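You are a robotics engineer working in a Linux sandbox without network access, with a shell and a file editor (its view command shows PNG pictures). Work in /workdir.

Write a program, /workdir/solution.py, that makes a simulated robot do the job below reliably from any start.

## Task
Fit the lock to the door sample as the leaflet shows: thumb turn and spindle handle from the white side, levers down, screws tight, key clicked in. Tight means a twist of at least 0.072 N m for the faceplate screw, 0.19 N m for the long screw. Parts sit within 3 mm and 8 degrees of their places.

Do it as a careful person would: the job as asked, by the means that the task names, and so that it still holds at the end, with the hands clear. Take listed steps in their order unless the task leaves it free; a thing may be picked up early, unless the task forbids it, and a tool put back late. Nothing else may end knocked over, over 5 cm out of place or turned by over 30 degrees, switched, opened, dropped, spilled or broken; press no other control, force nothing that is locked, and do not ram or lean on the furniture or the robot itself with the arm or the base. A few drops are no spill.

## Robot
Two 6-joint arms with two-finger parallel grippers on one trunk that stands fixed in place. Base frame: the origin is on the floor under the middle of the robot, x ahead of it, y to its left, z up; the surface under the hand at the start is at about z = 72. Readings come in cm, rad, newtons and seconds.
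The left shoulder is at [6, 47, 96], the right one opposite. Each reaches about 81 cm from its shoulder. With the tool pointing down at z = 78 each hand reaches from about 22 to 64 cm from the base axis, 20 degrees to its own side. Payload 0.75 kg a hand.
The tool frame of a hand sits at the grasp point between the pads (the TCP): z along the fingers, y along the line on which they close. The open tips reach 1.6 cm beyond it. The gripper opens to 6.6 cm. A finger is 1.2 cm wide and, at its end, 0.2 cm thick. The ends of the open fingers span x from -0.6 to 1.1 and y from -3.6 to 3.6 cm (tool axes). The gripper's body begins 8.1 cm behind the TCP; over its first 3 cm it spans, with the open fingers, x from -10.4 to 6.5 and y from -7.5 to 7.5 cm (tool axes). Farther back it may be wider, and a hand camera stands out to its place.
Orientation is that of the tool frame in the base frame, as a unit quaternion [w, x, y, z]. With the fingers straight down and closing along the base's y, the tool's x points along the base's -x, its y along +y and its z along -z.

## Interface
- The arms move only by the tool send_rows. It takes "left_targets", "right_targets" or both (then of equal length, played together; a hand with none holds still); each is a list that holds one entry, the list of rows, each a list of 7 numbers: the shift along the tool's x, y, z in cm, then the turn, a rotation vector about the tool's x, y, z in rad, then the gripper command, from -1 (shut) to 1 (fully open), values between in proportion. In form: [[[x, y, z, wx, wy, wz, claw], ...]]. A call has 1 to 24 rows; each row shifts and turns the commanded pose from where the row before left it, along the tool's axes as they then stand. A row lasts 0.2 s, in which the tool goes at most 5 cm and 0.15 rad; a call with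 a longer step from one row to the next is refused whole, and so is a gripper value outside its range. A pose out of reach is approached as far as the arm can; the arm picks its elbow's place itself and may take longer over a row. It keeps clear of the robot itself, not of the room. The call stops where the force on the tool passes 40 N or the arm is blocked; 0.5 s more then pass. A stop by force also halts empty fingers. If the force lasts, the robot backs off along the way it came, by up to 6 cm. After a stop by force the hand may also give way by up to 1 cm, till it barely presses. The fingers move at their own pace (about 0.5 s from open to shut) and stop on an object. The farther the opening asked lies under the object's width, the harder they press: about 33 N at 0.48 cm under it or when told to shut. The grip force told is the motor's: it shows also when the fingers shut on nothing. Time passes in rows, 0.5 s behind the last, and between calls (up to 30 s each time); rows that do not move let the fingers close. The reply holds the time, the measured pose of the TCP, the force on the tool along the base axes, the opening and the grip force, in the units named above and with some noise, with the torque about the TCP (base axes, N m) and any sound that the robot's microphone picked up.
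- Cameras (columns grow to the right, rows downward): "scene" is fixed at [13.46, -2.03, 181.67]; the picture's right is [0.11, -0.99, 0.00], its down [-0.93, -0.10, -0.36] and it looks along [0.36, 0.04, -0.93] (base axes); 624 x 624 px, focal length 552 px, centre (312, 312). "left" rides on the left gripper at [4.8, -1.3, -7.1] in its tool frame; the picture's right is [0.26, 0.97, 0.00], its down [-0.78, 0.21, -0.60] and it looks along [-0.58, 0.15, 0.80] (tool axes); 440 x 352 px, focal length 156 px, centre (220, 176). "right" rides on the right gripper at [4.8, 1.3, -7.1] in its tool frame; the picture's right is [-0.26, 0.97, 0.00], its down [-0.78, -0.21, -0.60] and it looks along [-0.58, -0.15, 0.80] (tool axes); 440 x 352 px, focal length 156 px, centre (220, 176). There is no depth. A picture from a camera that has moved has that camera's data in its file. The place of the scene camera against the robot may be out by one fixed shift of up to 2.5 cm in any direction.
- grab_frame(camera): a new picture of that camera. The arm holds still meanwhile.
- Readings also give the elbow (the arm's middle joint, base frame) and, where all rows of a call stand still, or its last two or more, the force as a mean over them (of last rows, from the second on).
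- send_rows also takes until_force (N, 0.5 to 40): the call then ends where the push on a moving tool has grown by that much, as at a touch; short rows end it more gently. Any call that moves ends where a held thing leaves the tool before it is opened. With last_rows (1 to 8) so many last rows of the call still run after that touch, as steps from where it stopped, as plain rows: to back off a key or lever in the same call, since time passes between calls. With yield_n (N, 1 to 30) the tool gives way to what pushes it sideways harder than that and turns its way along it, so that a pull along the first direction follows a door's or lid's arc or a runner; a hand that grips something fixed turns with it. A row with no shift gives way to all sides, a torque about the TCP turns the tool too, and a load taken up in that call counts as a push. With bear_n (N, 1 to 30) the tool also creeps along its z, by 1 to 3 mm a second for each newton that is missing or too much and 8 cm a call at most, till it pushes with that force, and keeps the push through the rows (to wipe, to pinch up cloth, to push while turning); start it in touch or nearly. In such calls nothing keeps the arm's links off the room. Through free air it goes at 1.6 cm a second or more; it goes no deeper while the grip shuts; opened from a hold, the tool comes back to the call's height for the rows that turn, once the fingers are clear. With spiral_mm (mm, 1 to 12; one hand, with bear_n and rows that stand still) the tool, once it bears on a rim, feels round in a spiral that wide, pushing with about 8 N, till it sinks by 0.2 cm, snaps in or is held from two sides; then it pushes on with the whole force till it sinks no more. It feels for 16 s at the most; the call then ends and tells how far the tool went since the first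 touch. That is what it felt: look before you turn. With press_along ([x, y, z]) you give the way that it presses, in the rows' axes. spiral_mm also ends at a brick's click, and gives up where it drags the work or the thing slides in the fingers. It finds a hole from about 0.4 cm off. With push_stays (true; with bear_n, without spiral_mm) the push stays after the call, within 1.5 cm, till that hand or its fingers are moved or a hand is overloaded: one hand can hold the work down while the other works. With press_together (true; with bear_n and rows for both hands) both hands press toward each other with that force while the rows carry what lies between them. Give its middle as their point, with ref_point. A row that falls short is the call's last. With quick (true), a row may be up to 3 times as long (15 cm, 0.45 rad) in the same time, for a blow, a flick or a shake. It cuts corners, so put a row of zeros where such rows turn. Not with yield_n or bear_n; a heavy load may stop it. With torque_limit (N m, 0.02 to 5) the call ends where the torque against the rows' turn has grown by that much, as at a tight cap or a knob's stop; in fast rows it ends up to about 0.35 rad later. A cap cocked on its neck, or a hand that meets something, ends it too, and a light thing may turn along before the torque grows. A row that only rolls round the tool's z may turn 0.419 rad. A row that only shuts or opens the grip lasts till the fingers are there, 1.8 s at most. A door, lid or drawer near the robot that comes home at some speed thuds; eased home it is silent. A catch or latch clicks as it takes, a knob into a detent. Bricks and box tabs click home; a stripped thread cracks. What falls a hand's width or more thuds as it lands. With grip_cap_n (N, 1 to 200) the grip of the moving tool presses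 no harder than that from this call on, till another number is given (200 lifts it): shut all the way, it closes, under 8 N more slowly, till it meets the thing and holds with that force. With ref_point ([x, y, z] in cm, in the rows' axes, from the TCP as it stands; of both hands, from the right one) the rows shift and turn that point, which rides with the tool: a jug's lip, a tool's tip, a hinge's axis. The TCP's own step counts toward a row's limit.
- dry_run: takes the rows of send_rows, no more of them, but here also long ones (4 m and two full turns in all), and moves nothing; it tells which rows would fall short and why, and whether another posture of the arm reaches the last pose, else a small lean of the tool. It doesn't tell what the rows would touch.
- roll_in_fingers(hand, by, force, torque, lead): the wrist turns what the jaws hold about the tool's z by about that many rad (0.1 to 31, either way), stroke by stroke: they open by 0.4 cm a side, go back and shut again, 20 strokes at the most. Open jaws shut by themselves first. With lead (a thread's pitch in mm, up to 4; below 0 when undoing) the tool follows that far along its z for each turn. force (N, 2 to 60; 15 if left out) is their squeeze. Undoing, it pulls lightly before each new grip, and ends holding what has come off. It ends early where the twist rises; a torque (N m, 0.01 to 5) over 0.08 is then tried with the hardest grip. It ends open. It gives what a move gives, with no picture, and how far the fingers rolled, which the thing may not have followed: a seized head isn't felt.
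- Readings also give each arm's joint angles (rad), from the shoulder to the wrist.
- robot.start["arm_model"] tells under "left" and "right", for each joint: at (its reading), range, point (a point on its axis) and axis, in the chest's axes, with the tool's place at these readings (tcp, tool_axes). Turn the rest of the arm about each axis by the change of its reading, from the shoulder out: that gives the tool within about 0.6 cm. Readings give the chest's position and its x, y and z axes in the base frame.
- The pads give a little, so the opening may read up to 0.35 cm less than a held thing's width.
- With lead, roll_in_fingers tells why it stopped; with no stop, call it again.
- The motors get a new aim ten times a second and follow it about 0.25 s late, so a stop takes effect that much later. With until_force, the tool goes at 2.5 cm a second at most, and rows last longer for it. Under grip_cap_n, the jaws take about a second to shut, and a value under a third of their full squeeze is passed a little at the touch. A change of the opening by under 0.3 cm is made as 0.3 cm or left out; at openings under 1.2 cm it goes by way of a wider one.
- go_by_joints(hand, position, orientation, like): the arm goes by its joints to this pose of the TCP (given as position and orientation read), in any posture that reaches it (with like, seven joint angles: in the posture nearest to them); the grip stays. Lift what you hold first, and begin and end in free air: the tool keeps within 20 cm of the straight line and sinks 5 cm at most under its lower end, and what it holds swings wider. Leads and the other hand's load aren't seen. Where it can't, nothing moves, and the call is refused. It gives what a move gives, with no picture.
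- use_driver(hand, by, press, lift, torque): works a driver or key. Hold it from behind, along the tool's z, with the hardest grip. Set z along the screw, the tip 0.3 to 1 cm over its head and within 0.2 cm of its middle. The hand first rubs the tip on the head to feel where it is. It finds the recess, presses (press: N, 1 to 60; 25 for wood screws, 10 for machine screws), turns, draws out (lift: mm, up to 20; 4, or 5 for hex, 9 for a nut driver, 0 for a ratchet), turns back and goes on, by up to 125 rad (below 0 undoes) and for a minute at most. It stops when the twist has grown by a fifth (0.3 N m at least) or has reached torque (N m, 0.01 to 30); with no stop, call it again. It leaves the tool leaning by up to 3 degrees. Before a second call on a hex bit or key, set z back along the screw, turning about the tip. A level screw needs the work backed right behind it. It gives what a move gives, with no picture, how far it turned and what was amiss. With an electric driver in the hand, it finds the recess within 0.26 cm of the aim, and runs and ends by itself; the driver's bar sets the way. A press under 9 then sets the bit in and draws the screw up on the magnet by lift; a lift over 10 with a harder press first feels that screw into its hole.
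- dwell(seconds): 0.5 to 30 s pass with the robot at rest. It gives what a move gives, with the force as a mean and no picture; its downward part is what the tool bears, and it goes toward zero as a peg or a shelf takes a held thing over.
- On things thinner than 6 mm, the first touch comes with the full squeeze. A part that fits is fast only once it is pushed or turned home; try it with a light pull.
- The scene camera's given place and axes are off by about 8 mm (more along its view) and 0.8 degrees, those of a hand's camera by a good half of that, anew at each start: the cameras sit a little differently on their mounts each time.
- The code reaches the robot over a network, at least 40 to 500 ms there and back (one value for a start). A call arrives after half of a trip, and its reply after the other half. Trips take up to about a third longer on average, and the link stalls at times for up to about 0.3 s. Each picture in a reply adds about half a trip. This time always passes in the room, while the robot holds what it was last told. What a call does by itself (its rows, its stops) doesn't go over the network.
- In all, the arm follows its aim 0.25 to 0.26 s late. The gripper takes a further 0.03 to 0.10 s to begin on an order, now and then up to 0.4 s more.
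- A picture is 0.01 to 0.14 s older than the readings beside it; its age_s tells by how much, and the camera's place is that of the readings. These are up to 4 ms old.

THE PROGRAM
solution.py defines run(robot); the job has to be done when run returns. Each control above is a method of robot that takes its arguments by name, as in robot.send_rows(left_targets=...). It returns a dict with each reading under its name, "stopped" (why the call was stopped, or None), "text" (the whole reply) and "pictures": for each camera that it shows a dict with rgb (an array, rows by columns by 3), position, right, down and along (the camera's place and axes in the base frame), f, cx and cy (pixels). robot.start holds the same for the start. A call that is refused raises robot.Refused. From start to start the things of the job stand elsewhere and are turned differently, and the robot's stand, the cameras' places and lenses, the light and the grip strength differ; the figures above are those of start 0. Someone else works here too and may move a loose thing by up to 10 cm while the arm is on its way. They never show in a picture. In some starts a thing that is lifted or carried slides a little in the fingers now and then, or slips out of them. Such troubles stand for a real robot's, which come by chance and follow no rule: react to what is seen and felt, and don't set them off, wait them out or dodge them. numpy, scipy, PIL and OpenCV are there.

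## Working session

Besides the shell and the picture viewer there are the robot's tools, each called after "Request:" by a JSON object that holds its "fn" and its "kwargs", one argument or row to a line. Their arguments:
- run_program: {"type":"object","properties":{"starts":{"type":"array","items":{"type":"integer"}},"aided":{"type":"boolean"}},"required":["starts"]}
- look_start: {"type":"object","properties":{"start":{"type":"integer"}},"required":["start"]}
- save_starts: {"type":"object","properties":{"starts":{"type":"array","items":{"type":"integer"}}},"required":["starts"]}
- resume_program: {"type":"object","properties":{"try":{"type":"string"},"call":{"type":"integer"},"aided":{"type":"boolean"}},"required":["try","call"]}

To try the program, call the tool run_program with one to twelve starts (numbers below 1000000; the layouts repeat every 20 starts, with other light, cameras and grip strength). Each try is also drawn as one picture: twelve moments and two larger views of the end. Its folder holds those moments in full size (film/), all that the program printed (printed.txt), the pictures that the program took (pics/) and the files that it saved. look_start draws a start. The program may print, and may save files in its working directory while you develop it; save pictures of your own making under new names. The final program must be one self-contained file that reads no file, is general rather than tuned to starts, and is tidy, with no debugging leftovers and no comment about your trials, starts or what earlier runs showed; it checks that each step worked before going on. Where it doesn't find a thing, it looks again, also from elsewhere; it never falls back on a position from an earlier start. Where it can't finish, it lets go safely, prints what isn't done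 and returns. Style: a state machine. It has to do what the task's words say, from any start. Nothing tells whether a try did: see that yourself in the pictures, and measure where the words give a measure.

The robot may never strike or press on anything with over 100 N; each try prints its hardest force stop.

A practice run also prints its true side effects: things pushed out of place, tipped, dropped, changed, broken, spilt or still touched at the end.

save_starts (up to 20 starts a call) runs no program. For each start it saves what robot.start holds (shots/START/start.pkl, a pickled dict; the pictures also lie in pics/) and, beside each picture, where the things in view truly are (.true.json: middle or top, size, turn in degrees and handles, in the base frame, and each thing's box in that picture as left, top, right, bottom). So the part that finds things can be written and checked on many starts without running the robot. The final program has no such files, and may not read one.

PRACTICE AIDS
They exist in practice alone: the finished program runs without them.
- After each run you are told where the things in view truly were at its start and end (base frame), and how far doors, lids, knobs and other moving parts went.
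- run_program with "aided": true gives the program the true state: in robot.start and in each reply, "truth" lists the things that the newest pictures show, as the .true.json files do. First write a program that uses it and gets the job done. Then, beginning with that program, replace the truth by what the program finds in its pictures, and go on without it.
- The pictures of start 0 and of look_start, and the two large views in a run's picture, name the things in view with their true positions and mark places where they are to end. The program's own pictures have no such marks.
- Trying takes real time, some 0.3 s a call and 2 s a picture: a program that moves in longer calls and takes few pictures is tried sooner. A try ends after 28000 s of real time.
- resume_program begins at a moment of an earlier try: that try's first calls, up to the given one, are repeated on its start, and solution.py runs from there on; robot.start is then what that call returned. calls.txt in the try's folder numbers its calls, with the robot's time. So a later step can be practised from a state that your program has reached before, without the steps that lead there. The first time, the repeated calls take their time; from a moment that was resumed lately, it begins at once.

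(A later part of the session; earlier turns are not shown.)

```bash
cd /workdir; mkdir -p v; cat > t_mont.py <<'E'
import cv2,numpy as np,json,pickle
for g in range(5):
    ims=[]
    for s in range(g*4,g*4+4):
        d=pickle.load(open(f'shots/{s}/start.pkl','rb'))
        p=d['pictures']['scene']
        im=cv2.cvtColor(p['rgb'],cv2.COLOR_RGB2BGR).copy()
        cv2.putText(im,str(s),(5,25),0,1,(255,0,255),2)
        ims.append(im)
        print(s,p['position'],p['along'],p['f'],p['rgb'].shape,d['pictures']['left']['f'],d['pictures']['right']['f'],d['left_position'],d['right_position'],d['chest position'], d['arm_model']['left']['point'][1])
    cv2.imwrite(f'v/m{g}.png',np.vstack([np.hstack(ims[:2]),np.hstack(ims[2:])]))
E
python3 t_mont.py
python3 - <<'E'
import json,collections
T=collections.defaultdict(list)
for s in range(20):
    seen={}
    for c in ['scene','left','right']:
        for t in json.load(open(f'/workdir/shots/{s}/pics/000_{c}.true.json'))['things']:
            seen[t['name']]=t
    for n,t in seen.items(): T[n].append((s,t))
for n,l in T.items():
    print(n)
    for s,t in l: print('  ',s,{k:v for k,v in t.items() if k not in('name','box')})
E
```

```text
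0 [ 13.46  -2.03 181.67] [ 0.3622  0.0389 -0.9313] 551.8 (624, 624, 3) 156.0 156.0 [32.5, 13.85, 102.65] [32.51, -13.55, 104.72] [-0.0, -0.01, 96.01] [6.0, 47.0, 0.0]
1 [  7.3  -96.69 166.84] [ 0.2275  0.7227 -0.6527] 857.2 (624, 624, 3) 156.0 156.0 [27.76, 7.97, 106.25] [30.12, -18.51, 111.05] [-0.0, -0.01, 96.0] [6.0, 47.0, 0.0]
2 [ 41.07  82.83 146.69] [ 0.0893 -0.7184 -0.6899] 575.5 (624, 624, 3) 156.0 156.0 [31.32, 16.39, 110.12] [27.04, -9.98, 106.0] [0.02, -0.01, 96.0] [6.0, 47.0, 0.0]
3 [  8.35 -42.07 167.26] [ 0.3241  0.478  -0.8164] 658.7 (624, 624, 3) 156.0 156.0 [30.93, 17.01, 111.47] [33.26, -11.57, 104.91] [0.01, -0.01, 95.97] [6.0, 47.0, 0.0]
4 [ 27.97 -16.02 179.47] [ 0.2565  0.2029 -0.945 ] 701.4 (624, 624, 3) 156.0 156.0 [33.25, 11.7, 99.12] [31.52, -15.89, 105.94] [0.0, -0.0, 96.01] [6.0, 47.0, 0.0]
5 [ 31.84  64.02 173.75] [ 0.193  -0.4712 -0.8606] 567.3 (624, 624, 3) 156.0 156.0 [32.15, 14.61, 101.42] [28.12, -6.55, 106.0] [-0.01, 0.0, 96.0] [6.0, 47.0, 0.0]
6 [-14.41 -83.29 160.63] [ 0.4333  0.7004 -0.5672] 857.2 (624, 624, 3) 156.0 156.0 [38.25, 27.6, 105.18] [28.65, -3.43, 106.01] [0.0, -0.02, 95.99] [6.0, 47.0, 0.0]
7 [ 30.99  67.21 162.48] [ 0.2646 -0.5565 -0.7876] 661.0 (624, 624, 3) 156.0 156.0 [27.94, 7.26, 106.71] [31.31, -16.28, 106.63] [0.01, 0.01, 96.0] [6.0, 47.0, 0.0]
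8 [ 28.54  80.43 140.83] [ 0.3092 -0.7497 -0.5851] 631.3 (624, 624, 3) 156.0 156.0 [27.46, 8.98, 107.63] [40.9, -23.24, 101.78] [-0.01, 0.02, 96.0] [6.0, 47.0, 0.0]
9 [ 15.85 -75.77 140.67] [ 0.3114  0.7332 -0.6045] 739.2 (624, 624, 3) 156.0 156.0 [26.77, 10.97, 107.36] [33.74, -10.02, 98.96] [-0.01, -0.0, 96.0] [6.0, 47.0, 0.0]
10 [ -1.96 -70.71 182.63] [ 0.3071  0.5983 -0.7401] 857.2 (624, 624, 3) 156.0 156.0 [31.15, 16.73, 105.85] [32.72, -12.95, 101.75] [0.01, 0.01, 96.01] [6.0, 47.0, 0.0]
11 [-27.89 106.28 207.96] [ 0.4197 -0.58   -0.6982] 857.2 (624, 624, 3) 156.0 156.0 [32.42, 13.95, 99.13] [31.03, -16.89, 108.68] [-0.0, -0.01, 96.0] [6.0, 47.0, 0.0]
12 [ 16.2  -26.09 210.74] [ 0.1549  0.2836 -0.9464] 850.4 (624, 624, 3) 156.0 156.0 [31.2, 16.53, 109.02] [33.71, -10.15, 99.1] [0.0, -0.0, 96.02] [6.0, 47.0, 0.0]
13 [  2.42 -45.6  167.86] [ 0.3747  0.4831 -0.7913] 600.1 (624, 624, 3) 156.0 156.0 [27.62, 8.37, 107.69] [30.38, -18.12, 109.48] [-0.01, -0.01, 96.01] [6.0, 47.0, 0.0]
14 [ 20.79 -60.04 147.97] [ 0.2446  0.651  -0.7186] 680.5 (624, 624, 3) 156.0 156.0 [37.56, 24.36, 104.78] [33.96, -9.28, 101.75] [0.0, 0.01, 96.01] [6.0, 47.0, 0.0]
15 [  5.61   5.91 215.57] [ 0.3183 -0.0158 -0.9479] 778.8 (624, 624, 3) 156.0 156.0 [26.68, 11.12, 108.63] [33.59, -10.58, 104.65] [-0.01, 0.0, 95.99] [6.0, 47.0, 0.0]
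16 [ 16.2  -61.91 143.01] [ 0.3179  0.7129 -0.6251] 748.5 (624, 624, 3) 156.0 156.0 [26.27, 12.03, 108.13] [28.03, -6.64, 107.39] [0.01, -0.01, 95.98] [6.0, 47.0, 0.0]
17 [-10.57 -63.51 187.25] [ 0.39    0.5379 -0.7474] 857.2 (624, 624, 3) 156.0 156.0 [26.04, 12.48, 109.39] [27.97, -7.07, 107.28] [0.01, -0.01, 96.01] [6.0, 47.0, 0.0]
18 [ 39.11 -70.4  153.42] [ 0.0359  0.6757 -0.7363] 672.9 (624, 624, 3) 156.0 156.0 [33.84, 9.66, 99.05] [29.65, -19.33, 111.59] [-0.0, 0.01, 96.01] [6.0, 47.0, 0.0]
19 [ 24.01 -20.57 178.59] [ 0.2599  0.2846 -0.9228] 624.6 (624, 624, 3) 156.0 156.0 [26.38, 11.93, 107.35] [32.56, -13.56, 104.91] [0.0, 0.01, 95.99] [6.0, 47.0, 0.0]
mortise lock
   0 {'centre': [51.9, 18.2, 77.5], 'size': [2.2, 23.0, 9.5], 'yaw': -72.0, 'tilt': 0, 'foot_top_z': [72.8, 82.3]}
   1 {'centre': [51.2, 12.8, 77.5], 'size': [2.2, 23.0, 9.5], 'yaw': -69.0, 'tilt': 0, 'foot_top_z': [72.8, 82.3]}
   2 {'centre': [48.0, 20.5, 77.5], 'size': [2.2, 23.0, 9.5], 'yaw': -108.0, 'tilt': 0, 'foot_top_z': [72.8, 82.3]}
   3 {'centre': [48.0, 19.2, 77.5], 'size': [2.2, 23.0, 9.5], 'yaw': -95.0, 'tilt': 0, 'foot_top_z': [72.8, 82.3]}
   4 {'centre': [48.1, 12.3, 77.5], 'size': [2.2, 23.0, 9.5], 'yaw': -116.0, 'tilt': 0, 'foot_top_z': [72.8, 82.3]}
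   5 {'centre': [54.8, 26.2, 77.5], 'size': [2.2, 23.0, 9.5], 'yaw': -106.0, 'tilt': 0, 'foot_top_z': [72.8, 82.3]}
   6 {'centre': [58.0, 28.2, 77.5], 'size': [2.2, 23.0, 9.5], 'yaw': -99.0, 'tilt': 0, 'foot_top_z': [72.8, 82.3]}
   7 {'centre': [54.2, 16.2, 77.5], 'size': [2.2, 23.0, 9.5], 'yaw': -78.0, 'tilt': 0, 'foot_top_z': [72.8, 82.3]}
   8 {'centre': [60.7, 16.6, 77.5], 'size': [2.2, 23.0, 9.5], 'yaw': -74.0, 'tilt': 0, 'foot_top_z': [72.8, 82.3]}
   9 {'centre': [53.4, 19.5, 77.5], 'size': [2.2, 23.0, 9.5], 'yaw': -100.0, 'tilt': 0, 'foot_top_z': [72.8, 82.3]}
   10 {'centre': [62.8, 24.8, 77.5], 'size': [2.2, 23.0, 9.5], 'yaw': -68.0, 'tilt': 0, 'foot_top_z': [72.8, 82.3]}
   11 {'centre': [42.3, 16.6, 77.5], 'size': [2.2, 23.0, 9.5], 'yaw': -102.0, 'tilt': 0, 'foot_top_z': [72.8, 82.3]}
   12 {'centre': [39.9, 17.8, 77.5], 'size': [2.2, 23.0, 9.5], 'yaw': -106.0, 'tilt': 0, 'foot_top_z': [72.8, 82.3]}
   13 {'centre': [55.0, 16.9, 77.5], 'size': [2.2, 23.0, 9.5], 'yaw': -77.0, 'tilt': 0, 'foot_top_z': [72.8, 82.3]}
   14 {'centre': [55.6, 22.2, 77.5], 'size': [2.2, 23.0, 9.5], 'yaw': -115.0, 'tilt': 0, 'foot_top_z': [72.8, 82.3]}
   15 {'centre': [57.5, 22.2, 77.5], 'size': [2.2, 23.0, 9.5], 'yaw': -64.0, 'tilt': 0, 'foot_top_z': [72.8, 82.3]}
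   16 {'centre': [53.9, 23.6, 77.5], 'size': [2.2, 23.0, 9.5], 'yaw': -98.0, 'tilt': 0, 'foot_top_z': [72.8, 82.3]}
   17 {'centre': [44.8, 21.7, 77.5], 'size': [2.2, 23.0, 9.5], 'yaw': -91.0, 'tilt': 0, 'foot_top_z': [72.8, 82.3]}
   18 {'centre': [53.5, 9.0, 77.5], 'size': [2.2, 23.0, 9.5], 'yaw': -85.0, 'tilt': 0, 'foot_top_z': [72.8, 82.3]}
   19 {'centre': [58.2, 24.6, 77.5], 'size': [2.2, 23.0, 9.5], 'yaw': -121.0, 'tilt': 0, 'foot_top_z': [72.8, 82.3]}
lock cylinder
   0 {'centre': [58.0, 41.4, 74.5], 'size': [2.5, 4.0, 9.0], 'yaw': -154.0, 'tilt': 90, 'foot_top_z': [73.2, 75.8]}
   1 {'centre': [49.5, 31.5, 74.5], 'size': [2.5, 4.0, 9.0], 'yaw': -153.0, 'tilt': 90, 'foot_top_z': [73.2, 75.8]}
   2 {'centre': [66.7, 45.1, 74.5], 'size': [2.5, 4.0, 9.0], 'yaw': -172.0, 'tilt': 90, 'foot_top_z': [73.2, 75.8]}
   3 {'centre': [62.9, 37.3, 74.5], 'size': [2.5, 4.0, 9.0], 'yaw': -163.0, 'tilt': 90, 'foot_top_z': [73.2, 75.8]}
   4 {'centre': [65.7, 34.1, 74.5], 'size': [2.5, 4.0, 9.0], 'yaw': -122.0, 'tilt': 90, 'foot_top_z': [73.2, 75.8]}
   5 {'centre': [55.3, 42.5, 74.5], 'size': [2.5, 4.0, 9.0], 'yaw': -175.0, 'tilt': 90, 'foot_top_z': [73.2, 75.8]}
   6 {'centre': [62.0, 42.2, 74.5], 'size': [2.5, 4.0, 9.0], 'yaw': -146.0, 'tilt': 90, 'foot_top_z': [73.2, 75.8]}
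   7 {'centre': [57.5, 32.1, 74.5], 'size': [2.5, 4.0, 9.0], 'yaw': -174.0, 'tilt': 90, 'foot_top_z': [73.2, 75.8]}
   8 {'centre': [67.3, 31.0, 74.5], 'size': [2.5, 4.0, 9.0], 'yaw': -149.0, 'tilt': 90, 'foot_top_z': [73.2, 75.8]}
   9 {'centre': [57.4, 38.4, 74.5], 'size': [2.5, 4.0, 9.0], 'yaw': -123.0, 'tilt': 90, 'foot_top_z': [73.2, 75.8]}
   10 {'centre': [61.4, 44.5, 74.5], 'size': [2.5, 4.0, 9.0], 'yaw': -145.0, 'tilt': 90, 'foot_top_z': [73.2, 75.8]}
   11 {'centre': [54.2, 43.0, 74.5], 'size': [2.5, 4.0, 9.0], 'yaw': -178.0, 'tilt': 90, 'foot_top_z': [73.2, 75.8]}
   12 {'centre': [56.3, 26.3, 74.5], 'size': [2.5, 4.0, 9.0], 'yaw': -143.0, 'tilt': 90, 'foot_top_z': [73.2, 75.8]}
   13 {'centre': [58.9, 38.3, 74.5], 'size': [2.5, 4.0, 9.0], 'yaw': 167.0, 'tilt': 90, 'foot_top_z': [73.2, 75.8]}
   14 {'centre': [61.2, 42.2, 74.5], 'size': [2.5, 4.0, 9.0], 'yaw': -165.0, 'tilt': 90, 'foot_top_z': [73.2, 75.8]}
   15 {'centre': [51.3, 47.1, 74.5], 'size': [2.5, 4.0, 9.0], 'yaw': 170.0, 'tilt': 90, 'foot_top_z': [73.2, 75.8]}
   16 {'centre': [70.4, 36.3, 74.5], 'size': [2.5, 4.0, 9.0], 'yaw': -141.0, 'tilt': 90, 'foot_top_z': [73.2, 75.8]}
   17 {'centre': [57.5, 41.0, 74.5], 'size': [2.5, 4.0, 9.0], 'yaw': 175.0, 'tilt': 90, 'foot_top_z': [73.2, 75.8]}
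   18 {'centre': [55.5, 34.9, 74.5], 'size': [2.5, 4.0, 9.0], 'yaw': -165.0, 'tilt': 90, 'foot_top_z': [73.2, 75.8]}
   19 {'centre': [60.5, 45.1, 74.5], 'size': [2.5, 4.0, 9.0], 'yaw': -123.0, 'tilt': 90, 'foot_top_z': [73.2, 75.8]}
spindle handle
   0 {'centre': [43.4, 37.2, 72.9], 'size': [11.8, 1.9, 13.2], 'yaw': 12.0, 'tilt': 90, 'foot_top_z': [72.0, 73.9]}
   1 {'centre': [37.1, 30.6, 72.9], 'size': [11.8, 1.9, 13.2], 'yaw': -2.0, 'tilt': 90, 'foot_top_z': [72.0, 73.9]}
   2 {'centre': [46.3, 42.5, 72.9], 'size': [11.8, 1.9, 13.2], 'yaw': 5.0, 'tilt': 90, 'foot_top_z': [72.0, 73.9]}
   3 {'centre': [48.1, 39.8, 72.9], 'size': [11.8, 1.9, 13.2], 'yaw': 34.0, 'tilt': 90, 'foot_top_z': [72.0, 73.9]}
   4 {'centre': [50.6, 36.4, 72.9], 'size': [11.8, 1.9, 13.2], 'yaw': 19.0, 'tilt': 90, 'foot_top_z': [72.0, 73.9]}
   5 {'centre': [39.7, 40.7, 72.9], 'size': [11.8, 1.9, 13.2], 'yaw': -7.0, 'tilt': 90, 'foot_top_z': [72.0, 73.9]}
   6 {'centre': [37.9, 49.0, 72.9], 'size': [11.8, 1.9, 13.2], 'yaw': 7.0, 'tilt': 90, 'foot_top_z': [72.0, 73.9]}
   7 {'centre': [44.7, 33.9, 72.9], 'size': [11.8, 1.9, 13.2], 'yaw': -8.0, 'tilt': 90, 'foot_top_z': [72.0, 73.9]}
   8 {'centre': [46.4, 33.2, 72.9], 'size': [11.8, 1.9, 13.2], 'yaw': -20.0, 'tilt': 90, 'foot_top_z': [72.0, 73.9]}
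   9 {'centre': [40.6, 34.6, 72.9], 'size': [11.8, 1.9, 13.2], 'yaw': -32.0, 'tilt': 90, 'foot_top_z': [72.0, 73.9]}
   10 {'centre': [48.2, 42.7, 72.9], 'size': [11.8, 1.9, 13.2], 'yaw': 23.0, 'tilt': 90, 'foot_top_z': [72.0, 73.9]}
   11 {'centre': [41.7, 34.7, 72.9], 'size': [11.8, 1.9, 13.2], 'yaw': 2.0, 'tilt': 90, 'foot_top_z': [72.0, 73.9]}
   12 {'centre': [37.3, 38.8, 72.9], 'size': [11.8, 1.9, 13.2], 'yaw': -8.0, 'tilt': 90, 'foot_top_z': [72.0, 73.9]}
   13 {'centre': [39.2, 31.4, 72.9], 'size': [11.8, 1.9, 13.2], 'yaw': -8.0, 'tilt': 90, 'foot_top_z': [72.0, 73.9]}
   14 {'centre': [46.6, 36.2, 72.9], 'size': [11.8, 1.9, 13.2], 'yaw': 0.0, 'tilt': 90, 'foot_top_z': [72.0, 73.9]}
   15 {'centre': [37.3, 38.0, 72.9], 'size': [11.8, 1.9, 13.2], 'yaw': -14.0, 'tilt': 90, 'foot_top_z': [72.0, 73.9]}
   16 {'centre': [52.6, 41.7, 72.9], 'size': [11.8, 1.9, 13.2], 'yaw': 29.0, 'tilt': 90, 'foot_top_z': [72.0, 73.9]}
   17 {'centre': [44.7, 38.0, 72.9], 'size': [11.8, 1.9, 13.2], 'yaw': -1.0, 'tilt': 90, 'foot_top_z': [72.0, 73.9]}
   18 {'centre': [41.2, 26.5, 72.9], 'size': [11.8, 1.9, 13.2], 'yaw': 11.0, 'tilt': 90, 'foot_top_z': [72.0, 73.9]}
   19 {'centre': [46.4, 43.5, 72.9], 'size': [11.8, 1.9, 13.2], 'yaw': 21.0, 'tilt': 90, 'foot_top_z': [72.0, 73.9]}
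socket handle
   0 {'centre': [35.9, -19.5, 72.9], 'size': [11.8, 1.9, 5.6], 'yaw': 26.0, 'tilt': 90, 'foot_top_z': [72.0, 73.9]}
   1 {'centre': [35.1, -19.9, 72.9], 'size': [11.8, 1.9, 5.6], 'yaw': 4.0, 'tilt': 90, 'foot_top_z': [72.0, 73.9]}
   2 {'centre': [40.4, -14.0, 72.9], 'size': [11.8, 1.9, 5.6], 'yaw': -10.0, 'tilt': 90, 'foot_top_z': [72.0, 73.9]}
   3 {'centre': [43.3, -14.2, 72.9], 'size': [11.8, 1.9, 5.6], 'yaw': -6.0, 'tilt': 90, 'foot_top_z': [72.0, 73.9]}
   4 {'centre': [49.7, -21.6, 72.9], 'size': [11.8, 1.9, 5.6], 'yaw': 27.0, 'tilt': 90, 'foot_top_z': [72.0, 73.9]}
   5 {'centre': [52.7, -14.6, 72.9], 'size': [11.8, 1.9, 5.6], 'yaw': 21.0, 'tilt': 90, 'foot_top_z': [72.0, 73.9]}
   6 {'centre': [40.4, -8.7, 72.9], 'size': [11.8, 1.9, 5.6], 'yaw': 0.0, 'tilt': 90, 'foot_top_z': [72.0, 73.9]}
   7 {'centre': [40.8, -21.8, 72.9], 'size': [11.8, 1.9, 5.6], 'yaw': 27.0, 'tilt': 90, 'foot_top_z': [72.0, 73.9]}
   8 {'centre': [49.7, -28.2, 72.9], 'size': [11.8, 1.9, 5.6], 'yaw': 20.0, 'tilt': 90, 'foot_top_z': [72.0, 73.9]}
   9 {'centre': [44.9, -19.2, 72.9], 'size': [11.8, 1.9, 5.6], 'yaw': 33.0, 'tilt': 90, 'foot_top_z': [72.0, 73.9]}
   10 {'centre': [39.9, -11.5, 72.9], 'size': [11.8, 1.9, 5.6], 'yaw': 16.0, 'tilt': 90, 'foot_top_z': [72.0, 73.9]}
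   11 {'centre': [47.4, -21.6, 72.9], 'size': [11.8, 1.9, 5.6], 'yaw': 7.0, 'tilt': 90, 'foot_top_z': [72.0, 73.9]}
   12 {'centre': [41.2, -18.1, 72.9], 'size': [11.8, 1.9, 5.6], 'yaw': -10.0, 'tilt': 90, 'foot_top_z': [72.0, 73.9]}
   13 {'centre': [52.8, -22.2, 72.9], 'size': [11.8, 1.9, 5.6], 'yaw': -16.0, 'tilt': 90, 'foot_top_z': [72.0, 73.9]}
   14 {'centre': [48.8, -11.3, 72.9], 'size': [11.8, 1.9, 5.6], 'yaw': -32.0, 'tilt': 90, 'foot_top_z': [72.0, 73.9]}
   15 {'centre': [46.4, -10.5, 72.9], 'size': [11.8, 1.9, 5.6], 'yaw': -10.0, 'tilt': 90, 'foot_top_z': [72.0, 73.9]}
   16 {'centre': [50.1, -8.9, 72.9], 'size': [11.8, 1.9, 5.6], 'yaw': 9.0, 'tilt': 90, 'foot_top_z': [72.0, 73.9]}
   17 {'centre': [49.8, -15.3, 72.9], 'size': [11.8, 1.9, 5.6], 'yaw': 10.0, 'tilt': 90, 'foot_top_z': [72.0, 73.9]}
   18 {'centre': [44.7, -22.6, 72.9], 'size': [11.8, 1.9, 5.6], 'yaw': 20.0, 'tilt': 90, 'foot_top_z': [72.0, 73.9]}
   19 {'centre': [42.2, -17.9, 72.9], 'size': [11.8, 1.9, 5.6], 'yaw': 17.0, 'tilt': 90, 'foot_top_z': [72.0, 73.9]}
door key
   0 {'centre': [68.4, -18.6, 74.4], 'size': [0.8, 2.5, 5.5], 'yaw': -98.0, 'tilt': 90, 'foot_top_z': [74.0, 74.8]}
   1 {'centre': [50.5, -25.0, 74.4], 'size': [0.8, 2.5, 5.5], 'yaw': -93.0, 'tilt': 90, 'foot_top_z': [74.0, 74.8]}
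   2 {'centre': [64.3, -18.7, 74.4], 'size': [0.8, 2.5, 5.5], 'yaw': -83.0, 'tilt': 90, 'foot_top_z': [74.0, 74.8]}
   3 {'centre': [59.9, -18.6, 74.4], 'size': [0.8, 2.5, 5.5], 'yaw': -107.0, 'tilt': 90, 'foot_top_z': [74.0, 74.8]}
   4 {'centre': [67.1, -17.9, 74.4], 'size': [0.8, 2.5, 5.5], 'yaw': -87.0, 'tilt': 90, 'foot_top_z': [74.0, 74.8]}
   5 {'centre': [67.0, -17.1, 74.4], 'size': [0.8, 2.5, 5.5], 'yaw': -93.0, 'tilt': 90, 'foot_top_z': [74.0, 74.8]}
   6 {'centre': [54.3, -10.3, 74.4], 'size': [0.8, 2.5, 5.5], 'yaw': -63.0, 'tilt': 90, 'foot_top_z': [74.0, 74.8]}
   7 {'centre': [62.3, -28.9, 74.4], 'size': [0.8, 2.5, 5.5], 'yaw': -91.0, 'tilt': 90, 'foot_top_z': [74.0, 74.8]}
   8 {'centre': [55.2, -18.8, 74.4], 'size': [0.8, 2.5, 5.5], 'yaw': -80.0, 'tilt': 90, 'foot_top_z': [74.0, 74.8]}
   9 {'centre': [59.3, -14.9, 74.4], 'size': [0.8, 2.5, 5.5], 'yaw': -119.0, 'tilt': 90, 'foot_top_z': [74.0, 74.8]}
   10 {'centre': [53.3, -18.4, 74.4], 'size': [0.8, 2.5, 5.5], 'yaw': -99.0, 'tilt': 90, 'foot_top_z': [74.0, 74.8]}
   11 {'centre': [67.6, -18.3, 74.4], 'size': [0.8, 2.5, 5.5], 'yaw': -93.0, 'tilt': 90, 'foot_top_z': [74.0, 74.8]}
   12 {'centre': [54.8, -20.4, 74.4], 'size': [0.8, 2.5, 5.5], 'yaw': -53.0, 'tilt': 90, 'foot_top_z': [74.0, 74.8]}
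   13 {'centre': [70.2, -19.8, 74.4], 'size': [0.8, 2.5, 5.5], 'yaw': -86.0, 'tilt': 90, 'foot_top_z': [74.0, 74.8]}
   14 {'centre': [66.3, -13.1, 74.4], 'size': [0.8, 2.5, 5.5], 'yaw': -54.0, 'tilt': 90, 'foot_top_z': [74.0, 74.8]}
   15 {'centre': [63.3, -15.0, 74.4], 'size': [0.8, 2.5, 5.5], 'yaw': -129.0, 'tilt': 90, 'foot_top_z': [74.0, 74.8]}
   16 {'centre': [60.5, -19.6, 74.4], 'size': [0.8, 2.5, 5.5], 'yaw': -74.0, 'tilt': 90, 'foot_top_z': [74.0, 74.8]}
   17 {'centre': [66.3, -15.8, 74.4], 'size': [0.8, 2.5, 5.5], 'yaw': -84.0, 'tilt': 90, 'foot_top_z': [74.0, 74.8]}
   18 {'centre': [58.0, -18.4, 74.4], 'size': [0.8, 2.5, 5.5], 'yaw': -99.0, 'tilt': 90, 'foot_top_z': [74.0, 74.8]}
   19 {'centre': [53.0, -16.1, 74.4], 'size': [0.8, 2.5, 5.5], 'yaw': -60.0, 'tilt': 90, 'foot_top_z': [74.0, 74.8]}
< truncated lines 126-130 >
...0, 'tilt': 0, 'foot_top_z': [72.0, 90.5]}
   4 {'centre': [57.0, -5.0, 81.2], 'size': [17.0, 29.0, 18.5], 'yaw': -90.0, 'tilt': 0, 'foot_top_z': [72.0, 90.5]}
   5 {'centre': [57.0, 5.0, 81.2], 'size': [17.0, 29.0, 18.5], 'yaw': -90.0, 'tilt': 0, 'foot_top_z': [72.0, 90.5]}
   6 {'centre': [52.0, 10.0, 81.2], 'size': [17.0, 29.0, 18.5], 'yaw': -90.0, 'tilt': 0, 'foot_top_z': [72.0, 90.5]}
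   7 {'centre': [57.0, -5.0, 81.2], 'size': [17.0, 29.0, 18.5], 'yaw': -90.0, 'tilt': 0, 'foot_top_z': [72.0, 90.5]}
   8 {'centre': [57.0, -5.0, 81.2], 'size': [17.0, 29.0, 18.5], 'yaw': -90.0, 'tilt': 0, 'foot_top_z': [72.0, 90.5]}
   9 {'centre': [52.0, 0.0, 81.2], 'size': [17.0, 29.0, 18.5], 'yaw': -90.0, 'tilt': 0, 'foot_top_z': [72.0, 90.5]}
   10 {'centre': [57.0, 5.0, 81.2], 'size': [17.0, 29.0, 18.5], 'yaw': -90.0, 'tilt': 0, 'foot_top_z': [72.0, 90.5]}
   11 {'centre': [52.0, 0.0, 81.2], 'size': [17.0, 29.0, 18.5], 'yaw': -90.0, 'tilt': 0, 'foot_top_z': [72.0, 90.5]}
   12 {'centre': [52.0, 0.0, 81.2], 'size': [17.0, 29.0, 18.5], 'yaw': -90.0, 'tilt': 0, 'foot_top_z': [72.0, 90.5]}
   13 {'centre': [57.0, -5.0, 81.2], 'size': [17.0, 29.0, 18.5], 'yaw': -90.0, 'tilt': 0, 'foot_top_z': [72.0, 90.5]}
   14 {'centre': [57.0, 5.0, 81.2], 'size': [17.0, 29.0, 18.5], 'yaw': -90.0, 'tilt': 0, 'foot_top_z': [72.0, 90.5]}
   15 {'centre': [52.0, 5.0, 81.2], 'size': [17.0, 29.0, 18.5], 'yaw': -90.0, 'tilt': 0, 'foot_top_z': [72.0, 90.5]}
   17 {'centre': [57.0, 0.0, 81.2], 'size': [17.0, 29.0, 18.5], 'yaw': -90.0, 'tilt': 0, 'foot_top_z': [72.0, 90.5]}
   18 {'centre': [57.0, -5.0, 81.2], 'size': [17.0, 29.0, 18.5], 'yaw': -90.0, 'tilt': 0, 'foot_top_z': [72.0, 90.5]}
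   19 {'centre': [57.0, 5.0, 81.2], 'size': [17.0, 29.0, 18.5], 'yaw': -90.0, 'tilt': 0, 'foot_top_z': [72.0, 90.5]}
lock holder
   0 {'centre': [51.9, 18.2, 74.0], 'size': [6.0, 10.0, 4.0], 'yaw': -72.0, 'tilt': 0, 'foot_top_z': [72.0, 76.0]}
   1 {'centre': [51.2, 12.8, 74.0], 'size': [6.0, 10.0, 4.0], 'yaw': -69.0, 'tilt': 0, 'foot_top_z': [72.0, 76.0]}
   2 {'centre': [48.0, 20.5, 74.0], 'size': [6.0, 10.0, 4.0], 'yaw': -108.0, 'tilt': 0, 'foot_top_z': [72.0, 76.0]}
   3 {'centre': [48.0, 19.2, 74.0], 'size': [6.0, 10.0, 4.0], 'yaw': -95.0, 'tilt': 0, 'foot_top_z': [72.0, 76.0]}
   4 {'centre': [48.1, 12.3, 74.0], 'size': [6.0, 10.0, 4.0], 'yaw': -116.0, 'tilt': 0, 'foot_top_z': [72.0, 76.0]}
   5 {'centre': [54.8, 26.2, 74.0], 'size': [6.0, 10.0, 4.0], 'yaw': -106.0, 'tilt': 0, 'foot_top_z': [72.0, 76.0]}
   6 {'centre': [58.0, 28.2, 74.0], 'size': [6.0, 10.0, 4.0], 'yaw': -99.0, 'tilt': 0, 'foot_top_z': [72.0, 76.0]}
   7 {'centre': [54.2, 16.2, 74.0], 'size': [6.0, 10.0, 4.0], 'yaw': -78.0, 'tilt': 0, 'foot_top_z': [72.0, 76.0]}
   9 {'centre': [53.4, 19.5, 74.0], 'size': [6.0, 10.0, 4.0], 'yaw': -100.0, 'tilt': 0, 'foot_top_z': [72.0, 76.0]}
   11 {'centre': [42.3, 16.6, 74.0], 'size': [6.0, 10.0, 4.0], 'yaw': -102.0, 'tilt': 0, 'foot_top_z': [72.0, 76.0]}
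   12 {'centre': [39.9, 17.8, 74.0], 'size': [6.0, 10.0, 4.0], 'yaw': -106.0, 'tilt': 0, 'foot_top_z': [72.0, 76.0]}
   13 {'centre': [55.0, 16.9, 74.0], 'size': [6.0, 10.0, 4.0], 'yaw': -77.0, 'tilt': 0, 'foot_top_z': [72.0, 76.0]}
   14 {'centre': [55.6, 22.2, 74.0], 'size': [6.0, 10.0, 4.0], 'yaw': -115.0, 'tilt': 0, 'foot_top_z': [72.0, 76.0]}
   17 {'centre': [44.8, 21.7, 74.0], 'size': [6.0, 10.0, 4.0], 'yaw': -91.0, 'tilt': 0, 'foot_top_z': [72.0, 76.0]}
   18 {'centre': [53.5, 9.0, 74.0], 'size': [6.0, 10.0, 4.0], 'yaw': -85.0, 'tilt': 0, 'foot_top_z': [72.0, 76.0]}
screw stand
   0 {'centre': [49.0, -37.5, 74.2], 'size': [12.0, 4.0, 4.5], 'yaw': -57.0, 'tilt': 0, 'foot_top_z': [72.0, 76.5]}
   1 {'centre': [47.7, -35.7, 74.2], 'size': [12.0, 4.0, 4.5], 'yaw': -81.0, 'tilt': 0, 'foot_top_z': [72.0, 76.5]}
   2 {'centre': [42.4, -33.1, 74.2], 'size': [12.0, 4.0, 4.5], 'yaw': -82.0, 'tilt': 0, 'foot_top_z': [72.0, 76.5]}
   3 {'centre': [44.4, -34.6, 74.2], 'size': [12.0, 4.0, 4.5], 'yaw': -93.0, 'tilt': 0, 'foot_top_z': [72.0, 76.5]}
   4 {'centre': [44.7, -35.4, 74.2], 'size': [12.0, 4.0, 4.5], 'yaw': -88.0, 'tilt': 0, 'foot_top_z': [72.0, 76.5]}
   5 {'centre': [43.7, -31.9, 74.2], 'size': [12.0, 4.0, 4.5], 'yaw': -104.0, 'tilt': 0, 'foot_top_z': [72.0, 76.5]}
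   6 {'centre': [45.0, -23.5, 74.2], 'size': [12.0, 4.0, 4.5], 'yaw': -76.0, 'tilt': 0, 'foot_top_z': [72.0, 76.5]}
   7 {'centre': [44.4, -35.0, 74.2], 'size': [12.0, 4.0, 4.5], 'yaw': -94.0, 'tilt': 0, 'foot_top_z': [72.0, 76.5]}
   8 {'centre': [53.7, -41.4, 74.2], 'size': [12.0, 4.0, 4.5], 'yaw': -103.0, 'tilt': 0, 'foot_top_z': [72.0, 76.5]}
   9 {'centre': [47.3, -37.6, 74.2], 'size': [12.0, 4.0, 4.5], 'yaw': -104.0, 'tilt': 0, 'foot_top_z': [72.0, 76.5]}
   10 {'centre': [44.0, -32.1, 74.2], 'size': [12.0, 4.0, 4.5], 'yaw': -51.0, 'tilt': 0, 'foot_top_z': [72.0, 76.5]}
   11 {'centre': [46.3, -38.6, 74.2], 'size': [12.0, 4.0, 4.5], 'yaw': -95.0, 'tilt': 0, 'foot_top_z': [72.0, 76.5]}
   12 {'centre': [47.3, -32.2, 74.2], 'size': [12.0, 4.0, 4.5], 'yaw': -111.0, 'tilt': 0, 'foot_top_z': [72.0, 76.5]}
   13 {'centre': [47.0, -38.0, 74.2], 'size': [12.0, 4.0, 4.5], 'yaw': -104.0, 'tilt': 0, 'foot_top_z': [72.0, 76.5]}
   14 {'centre': [41.6, -31.6, 74.2], 'size': [12.0, 4.0, 4.5], 'yaw': -63.0, 'tilt': 0, 'foot_top_z': [72.0, 76.5]}
   15 {'centre': [46.5, -35.2, 74.2], 'size': [12.0, 4.0, 4.5], 'yaw': -118.0, 'tilt': 0, 'foot_top_z': [72.0, 76.5]}
   16 {'centre': [46.5, -26.3, 74.2], 'size': [12.0, 4.0, 4.5], 'yaw': -54.0, 'tilt': 0, 'foot_top_z': [72.0, 76.5]}
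   18 {'centre': [45.2, -35.8, 74.2], 'size': [12.0, 4.0, 4.5], 'yaw': -103.0, 'tilt': 0, 'foot_top_z': [72.0, 76.5]}
   19 {'centre': [44.6, -33.0, 74.2], 'size': [12.0, 4.0, 4.5], 'yaw': -105.0, 'tilt': 0, 'foot_top_z': [72.0, 76.5]}
electric cross screwdriver
   0 {'centre': [68.3, -35.5, 87.9], 'size': [4.2, 4.2, 13.4], 'yaw': -77.0, 'tilt': 0, 'foot_top_z': [81.2, 94.6]}
   1 {'centre': [59.7, -37.1, 87.9], 'size': [4.2, 4.2, 13.4], 'yaw': -76.0, 'tilt': 0, 'foot_top_z': [81.2, 94.6]}
   2 {'centre': [57.9, -33.7, 87.9], 'size': [4.2, 4.2, 13.4], 'yaw': -68.0, 'tilt': 0, 'foot_top_z': [81.2, 94.6]}
   3 {'centre': [58.6, -39.6, 87.9], 'size': [4.2, 4.2, 13.4], 'yaw': -96.0, 'tilt': 0, 'foot_top_z': [81.2, 94.6]}
   5 {'centre': [57.4, -27.1, 87.9], 'size': [4.2, 4.2, 13.4], 'yaw': -79.0, 'tilt': 0, 'foot_top_z': [81.2, 94.6]}
   6 {'centre': [55.9, -29.0, 87.9], 'size': [4.2, 4.2, 13.4], 'yaw': -126.0, 'tilt': 0, 'foot_top_z': [81.2, 94.6]}
   8 {'centre': [70.2, -37.1, 87.9], 'size': [4.2, 4.2, 13.4], 'yaw': -90.0, 'tilt': 0, 'foot_top_z': [81.2, 94.6]}
   9 {'centre': [65.7, -34.1, 87.9], 'size': [4.2, 4.2, 13.4], 'yaw': -88.0, 'tilt': 0, 'foot_top_z': [81.2, 94.6]}
   10 {'centre': [56.2, -29.6, 87.9], 'size': [4.2, 4.2, 13.4], 'yaw': -74.0, 'tilt': 0, 'foot_top_z': [81.2, 94.6]}
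   11 {'centre': [67.1, -33.2, 87.9], 'size': [4.2, 4.2, 13.4], 'yaw': -109.0, 'tilt': 0, 'foot_top_z': [81.2, 94.6]}
   12 {'centre': [66.4, -36.1, 87.9], 'size': [4.2, 4.2, 13.4], 'yaw': -69.0, 'tilt': 0, 'foot_top_z': [81.2, 94.6]}
   13 {'centre': [64.8, -35.8, 87.9], 'size': [4.2, 4.2, 13.4], 'yaw': -71.0, 'tilt': 0, 'foot_top_z': [81.2, 94.6]}
   14 {'centre': [57.0, -30.8, 87.9], 'size': [4.2, 4.2, 13.4], 'yaw': -126.0, 'tilt': 0, 'foot_top_z': [81.2, 94.6]}
   15 {'centre': [59.8, -27.3, 87.9], 'size': [4.2, 4.2, 13.4], 'yaw': -119.0, 'tilt': 0, 'foot_top_z': [81.2, 94.6]}
   18 {'centre': [60.6, -37.3, 87.9], 'size': [4.2, 4.2, 13.4], 'yaw': -97.0, 'tilt': 0, 'foot_top_z': [81.2, 94.6]}
   19 {'centre': [58.1, -32.7, 87.9], 'size': [4.2, 4.2, 13.4], 'yaw': -56.0, 'tilt': 0, 'foot_top_z': [81.2, 94.6]}
faceplate screw
   1 {'centre': [47.7, -35.7, 76.8], 'size': [0.9, 0.9, 2.4], 'yaw': -81.0, 'tilt': 0, 'foot_top_z': [75.6, 78.0]}
   3 {'centre': [44.4, -34.6, 76.8], 'size': [0.9, 0.9, 2.4], 'yaw': -93.0, 'tilt': 0, 'foot_top_z': [75.6, 78.0]}
   4 {'centre': [44.7, -35.4, 76.8], 'size': [0.9, 0.9, 2.4], 'yaw': -88.0, 'tilt': 0, 'foot_top_z': [75.6, 78.0]}
   6 {'centre': [45.0, -23.5, 76.8], 'size': [0.9, 0.9, 2.4], 'yaw': -76.0, 'tilt': 0, 'foot_top_z': [75.6, 78.0]}
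   7 {'centre': [44.7, -31.1, 76.8], 'size': [0.9, 0.9, 2.4], 'yaw': -94.0, 'tilt': 0, 'foot_top_z': [75.6, 78.0]}
   9 {'centre': [47.3, -37.6, 76.8], 'size': [0.9, 0.9, 2.4], 'yaw': -104.0, 'tilt': 0, 'foot_top_z': [75.6, 78.0]}
   10 {'centre': [44.0, -32.1, 76.8], 'size': [0.9, 0.9, 2.4], 'yaw': -51.0, 'tilt': 0, 'foot_top_z': [75.6, 78.0]}
   12 {'centre': [47.3, -32.2, 76.8], 'size': [0.9, 0.9, 2.4], 'yaw': -111.0, 'tilt': 0, 'foot_top_z': [75.6, 78.0]}
   13 {'centre': [47.0, -38.0, 76.8], 'size': [0.9, 0.9, 2.4], 'yaw': -104.0, 'tilt': 0, 'foot_top_z': [75.6, 78.0]}
   14 {'centre': [41.6, -31.6, 76.8], 'size': [0.9, 0.9, 2.4], 'yaw': -63.0, 'tilt': 0, 'foot_top_z': [75.6, 78.0]}
   16 {'centre': [46.5, -26.3, 76.8], 'size': [0.9, 0.9, 2.4], 'yaw': -54.0, 'tilt': 0, 'foot_top_z': [75.6, 78.0]}
   17 {'centre': [48.8, -32.5, 76.8], 'size': [0.9, 0.9, 2.4], 'yaw': -70.0, 'tilt': 0, 'foot_top_z': [75.6, 78.0]}
   18 {'centre': [45.2, -35.8, 76.8], 'size': [0.9, 0.9, 2.4], 'yaw': -103.0, 'tilt': 0, 'foot_top_z': [75.6, 78.0]}
   19 {'centre': [44.6, -33.0, 76.8], 'size': [0.9, 0.9, 2.4], 'yaw': -105.0, 'tilt': 0, 'foot_top_z': [75.6, 78.0]}
long screw
   1 {'centre': [48.3, -39.7, 75.4], 'size': [0.9, 0.9, 5.8], 'yaw': -81.0, 'tilt': 0, 'foot_top_z': [72.5, 78.3]}
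   3 {'centre': [44.3, -38.6, 75.4], 'size': [0.9, 0.9, 5.8], 'yaw': -93.0, 'tilt': 0, 'foot_top_z': [72.5, 78.3]}
   4 {'centre': [44.8, -39.4, 75.4], 'size': [0.9, 0.9, 5.8], 'yaw': -88.0, 'tilt': 0, 'foot_top_z': [72.5, 78.3]}
   6 {'centre': [45.9, -27.4, 75.4], 'size': [0.9, 0.9, 5.8], 'yaw': -76.0, 'tilt': 0, 'foot_top_z': [72.5, 78.3]}
   7 {'centre': [44.1, -39.0, 75.4], 'size': [0.9, 0.9, 5.8], 'yaw': -94.0, 'tilt': 0, 'foot_top_z': [72.5, 78.3]}
   9 {'centre': [46.3, -41.5, 75.4], 'size': [0.9, 0.9, 5.8], 'yaw': -104.0, 'tilt': 0, 'foot_top_z': [72.5, 78.3]}
   10 {'centre': [46.5, -35.2, 75.4], 'size': [0.9, 0.9, 5.8], 'yaw': -51.0, 'tilt': 0, 'foot_top_z': [72.5, 78.3]}
   12 {'centre': [45.9, -36.0, 75.4], 'size': [0.9, 0.9, 5.8], 'yaw': -111.0, 'tilt': 0, 'foot_top_z': [72.5, 78.3]}
   13 {'centre': [46.1, -41.9, 75.4], 'size': [0.9, 0.9, 5.8], 'yaw': -104.0, 'tilt': 0, 'foot_top_z': [72.5, 78.3]}
   14 {'centre': [43.4, -35.2, 75.4], 'size': [0.9, 0.9, 5.8], 'yaw': -63.0, 'tilt': 0, 'foot_top_z': [72.5, 78.3]}
   15 {'centre': [44.7, -38.8, 75.4], 'size': [0.9, 0.9, 5.8], 'yaw': -118.0, 'tilt': 0, 'foot_top_z': [72.5, 78.3]}
   16 {'centre': [48.8, -29.5, 75.4], 'size': [0.9, 0.9, 5.8], 'yaw': -54.0, 'tilt': 0, 'foot_top_z': [72.5, 78.3]}
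   17 {'centre': [50.2, -36.2, 75.4], 'size': [0.9, 0.9, 5.8], 'yaw': -70.0, 'tilt': 0, 'foot_top_z': [72.5, 78.3]}
   18 {'centre': [44.3, -39.7, 75.4], 'size': [0.9, 0.9, 5.8], 'yaw': -103.0, 'tilt': 0, 'foot_top_z': [72.5, 78.3]}
   19 {'centre': [43.5, -36.9, 75.4], 'size': [0.9, 0.9, 5.8], 'yaw': -105.0, 'tilt': 0, 'foot_top_z': [72.5, 78.3]}
key rest
   1 {'centre': [50.5, -25.2, 73.0], 'size': [5.0, 4.0, 2.0], 'yaw': -93.0, 'tilt': 0, 'foot_top_z': [72.0, 74.0]}
   3 {'centre': [59.9, -18.7, 73.0], 'size': [5.0, 4.0, 2.0], 'yaw': -107.0, 'tilt': 0, 'foot_top_z': [72.0, 74.0]}
   6 {'centre': [54.4, -10.4, 73.0], 'size': [5.0, 4.0, 2.0], 'yaw': -63.0, 'tilt': 0, 'foot_top_z': [72.0, 74.0]}
   8 {'centre': [55.3, -18.9, 73.0], 'size': [5.0, 4.0, 2.0], 'yaw': -80.0, 'tilt': 0, 'foot_top_z': [72.0, 74.0]}
   9 {'centre': [59.2, -15.0, 73.0], 'size': [5.0, 4.0, 2.0], 'yaw': -119.0, 'tilt': 0, 'foot_top_z': [72.0, 74.0]}
   10 {'centre': [53.2, -18.6, 73.0], 'size': [5.0, 4.0, 2.0], 'yaw': -99.0, 'tilt': 0, 'foot_top_z': [72.0, 74.0]}
   12 {'centre': [54.9, -20.5, 73.0], 'size': [5.0, 4.0, 2.0], 'yaw': -53.0, 'tilt': 0, 'foot_top_z': [72.0, 74.0]}
   15 {'centre': [63.2, -15.1, 73.0], 'size': [5.0, 4.0, 2.0], 'yaw': -129.0, 'tilt': 0, 'foot_top_z': [72.0, 74.0]}
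   19 {'centre': [53.1, -16.2, 73.0], 'size': [5.0, 4.0, 2.0], 'yaw': -60.0, 'tilt': 0, 'foot_top_z': [72.0, 74.0]}
way bar (green end pushed in: it drives in; red: o
   1 {'centre': [59.2, -37.2, 82.8], 'moves': 'slides', 'axis': [-0.97, -0.24, -0.01], 'now': 0.5, 'shut_open': [-0.5, 0.5]}
   3 {'centre': [58.2, -39.5, 82.8], 'moves': 'slides', 'axis': [-0.99, 0.11, -0.01], 'now': 0.5, 'shut_open': [-0.5, 0.5]}
   5 {'centre': [57.0, -27.2, 82.8], 'moves': 'slides', 'axis': [-0.98, -0.19, -0.01], 'now': 0.5, 'shut_open': [-0.5, 0.5]}
   6 {'centre': [55.5, -28.7, 82.8], 'moves': 'slides', 'axis': [-0.81, 0.59, -0.01], 'now': 0.5, 'shut_open': [-0.5, 0.5]}
   8 {'centre': [69.7, -37.1, 82.8], 'moves': 'slides', 'axis': [-1.0, 0.0, -0.01], 'now': 0.5, 'shut_open': [-0.5, 0.5]}
   9 {'centre': [65.2, -34.1, 82.8], 'moves': 'slides', 'axis': [-1.0, -0.03, -0.01], 'now': 0.5, 'shut_open': [-0.5, 0.5]}
   10 {'centre': [55.8, -29.8, 82.8], 'moves': 'slides', 'axis': [-0.96, -0.28, -0.01], 'now': 0.5, 'shut_open': [-0.5, 0.5]}
   14 {'centre': [56.6, -30.6, 82.8], 'moves': 'slides', 'axis': [-0.81, 0.59, -0.01], 'now': 0.5, 'shut_open': [-0.5, 0.5]}
   15 {'centre': [59.4, -27.0, 82.8], 'moves': 'slides', 'axis': [-0.87, 0.49, -0.01], 'now': 0.5, 'shut_open': [-0.5, 0.5]}
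   19 {'centre': [57.7, -33.0, 82.8], 'moves': 'slides', 'axis': [-0.83, -0.56, -0.01], 'now': 0.5, 'shut_open': [-0.5, 0.5]}
cylinder rest
   6 {'centre': [62.6, 41.3, 73.0], 'size': [8.0, 6.0, 2.0], 'yaw': -79.0, 'tilt': 0, 'foot_top_z': [72.0, 74.0]}
   11 {'centre': [54.2, 42.0, 73.0], 'size': [8.0, 6.0, 2.0], 'yaw': -111.0, 'tilt': 0, 'foot_top_z': [72.0, 74.0]}
   14 {'centre': [61.4, 41.2, 73.0], 'size': [8.0, 6.0, 2.0], 'yaw': -98.0, 'tilt': 0, 'foot_top_z': [72.0, 74.0]}
   18 {'centre': [55.8, 33.9, 73.0], 'size': [8.0, 6.0, 2.0], 'yaw': -98.0, 'tilt': 0, 'foot_top_z': [72.0, 74.0]}
electric cross screwdriver shaft
   8 {'centre': [70.3, -37.1, 77.5], 'moves': 'turns', 'axis': [-0.01, 0.0, 1.0], 'pivot': [70.3, -37.1, 72.6], 'now': -0.0, 'shut_open': [0.0, 360.0]}
   10 {'centre': [56.3, -29.6, 77.5], 'moves': 'turns', 'axis': [-0.01, 0.0, 1.0], 'pivot': [56.3, -29.6, 72.6], 'now': -0.0, 'shut_open': [0.0, 360.0]}
   14 {'centre': [57.0, -30.9, 77.5], 'moves': 'turns', 'axis': [-0.01, 0.0, 1.0], 'pivot': [57.1, -30.9, 72.6], 'now': -0.0, 'shut_open': [0.0, 360.0]}
tool block
   8 {'centre': [70.3, -37.1, 75.5], 'size': [10.5, 7.0, 7.0], 'yaw': -90.0, 'tilt': 0, 'foot_top_z': [72.0, 79.0]}
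   10 {'centre': [56.3, -29.6, 75.5], 'size': [10.5, 7.0, 7.0], 'yaw': -74.0, 'tilt': 0, 'foot_top_z': [72.0, 79.0]}
   14 {'centre': [57.1, -30.9, 75.5], 'size': [10.5, 7.0, 7.0], 'yaw': -126.0, 'tilt': 0, 'foot_top_z': [72.0, 79.0]}
   15 {'centre': [59.9, -27.3, 75.5], 'size': [10.5, 7.0, 7.0], 'yaw': -119.0, 'tilt': 0, 'foot_top_z': [72.0, 79.0]}
   19 {'centre': [58.2, -32.6, 75.5], 'size': [10.5, 7.0, 7.0], 'yaw': -56.0, 'tilt': 0, 'foot_top_z': [72.0, 79.0]}
```

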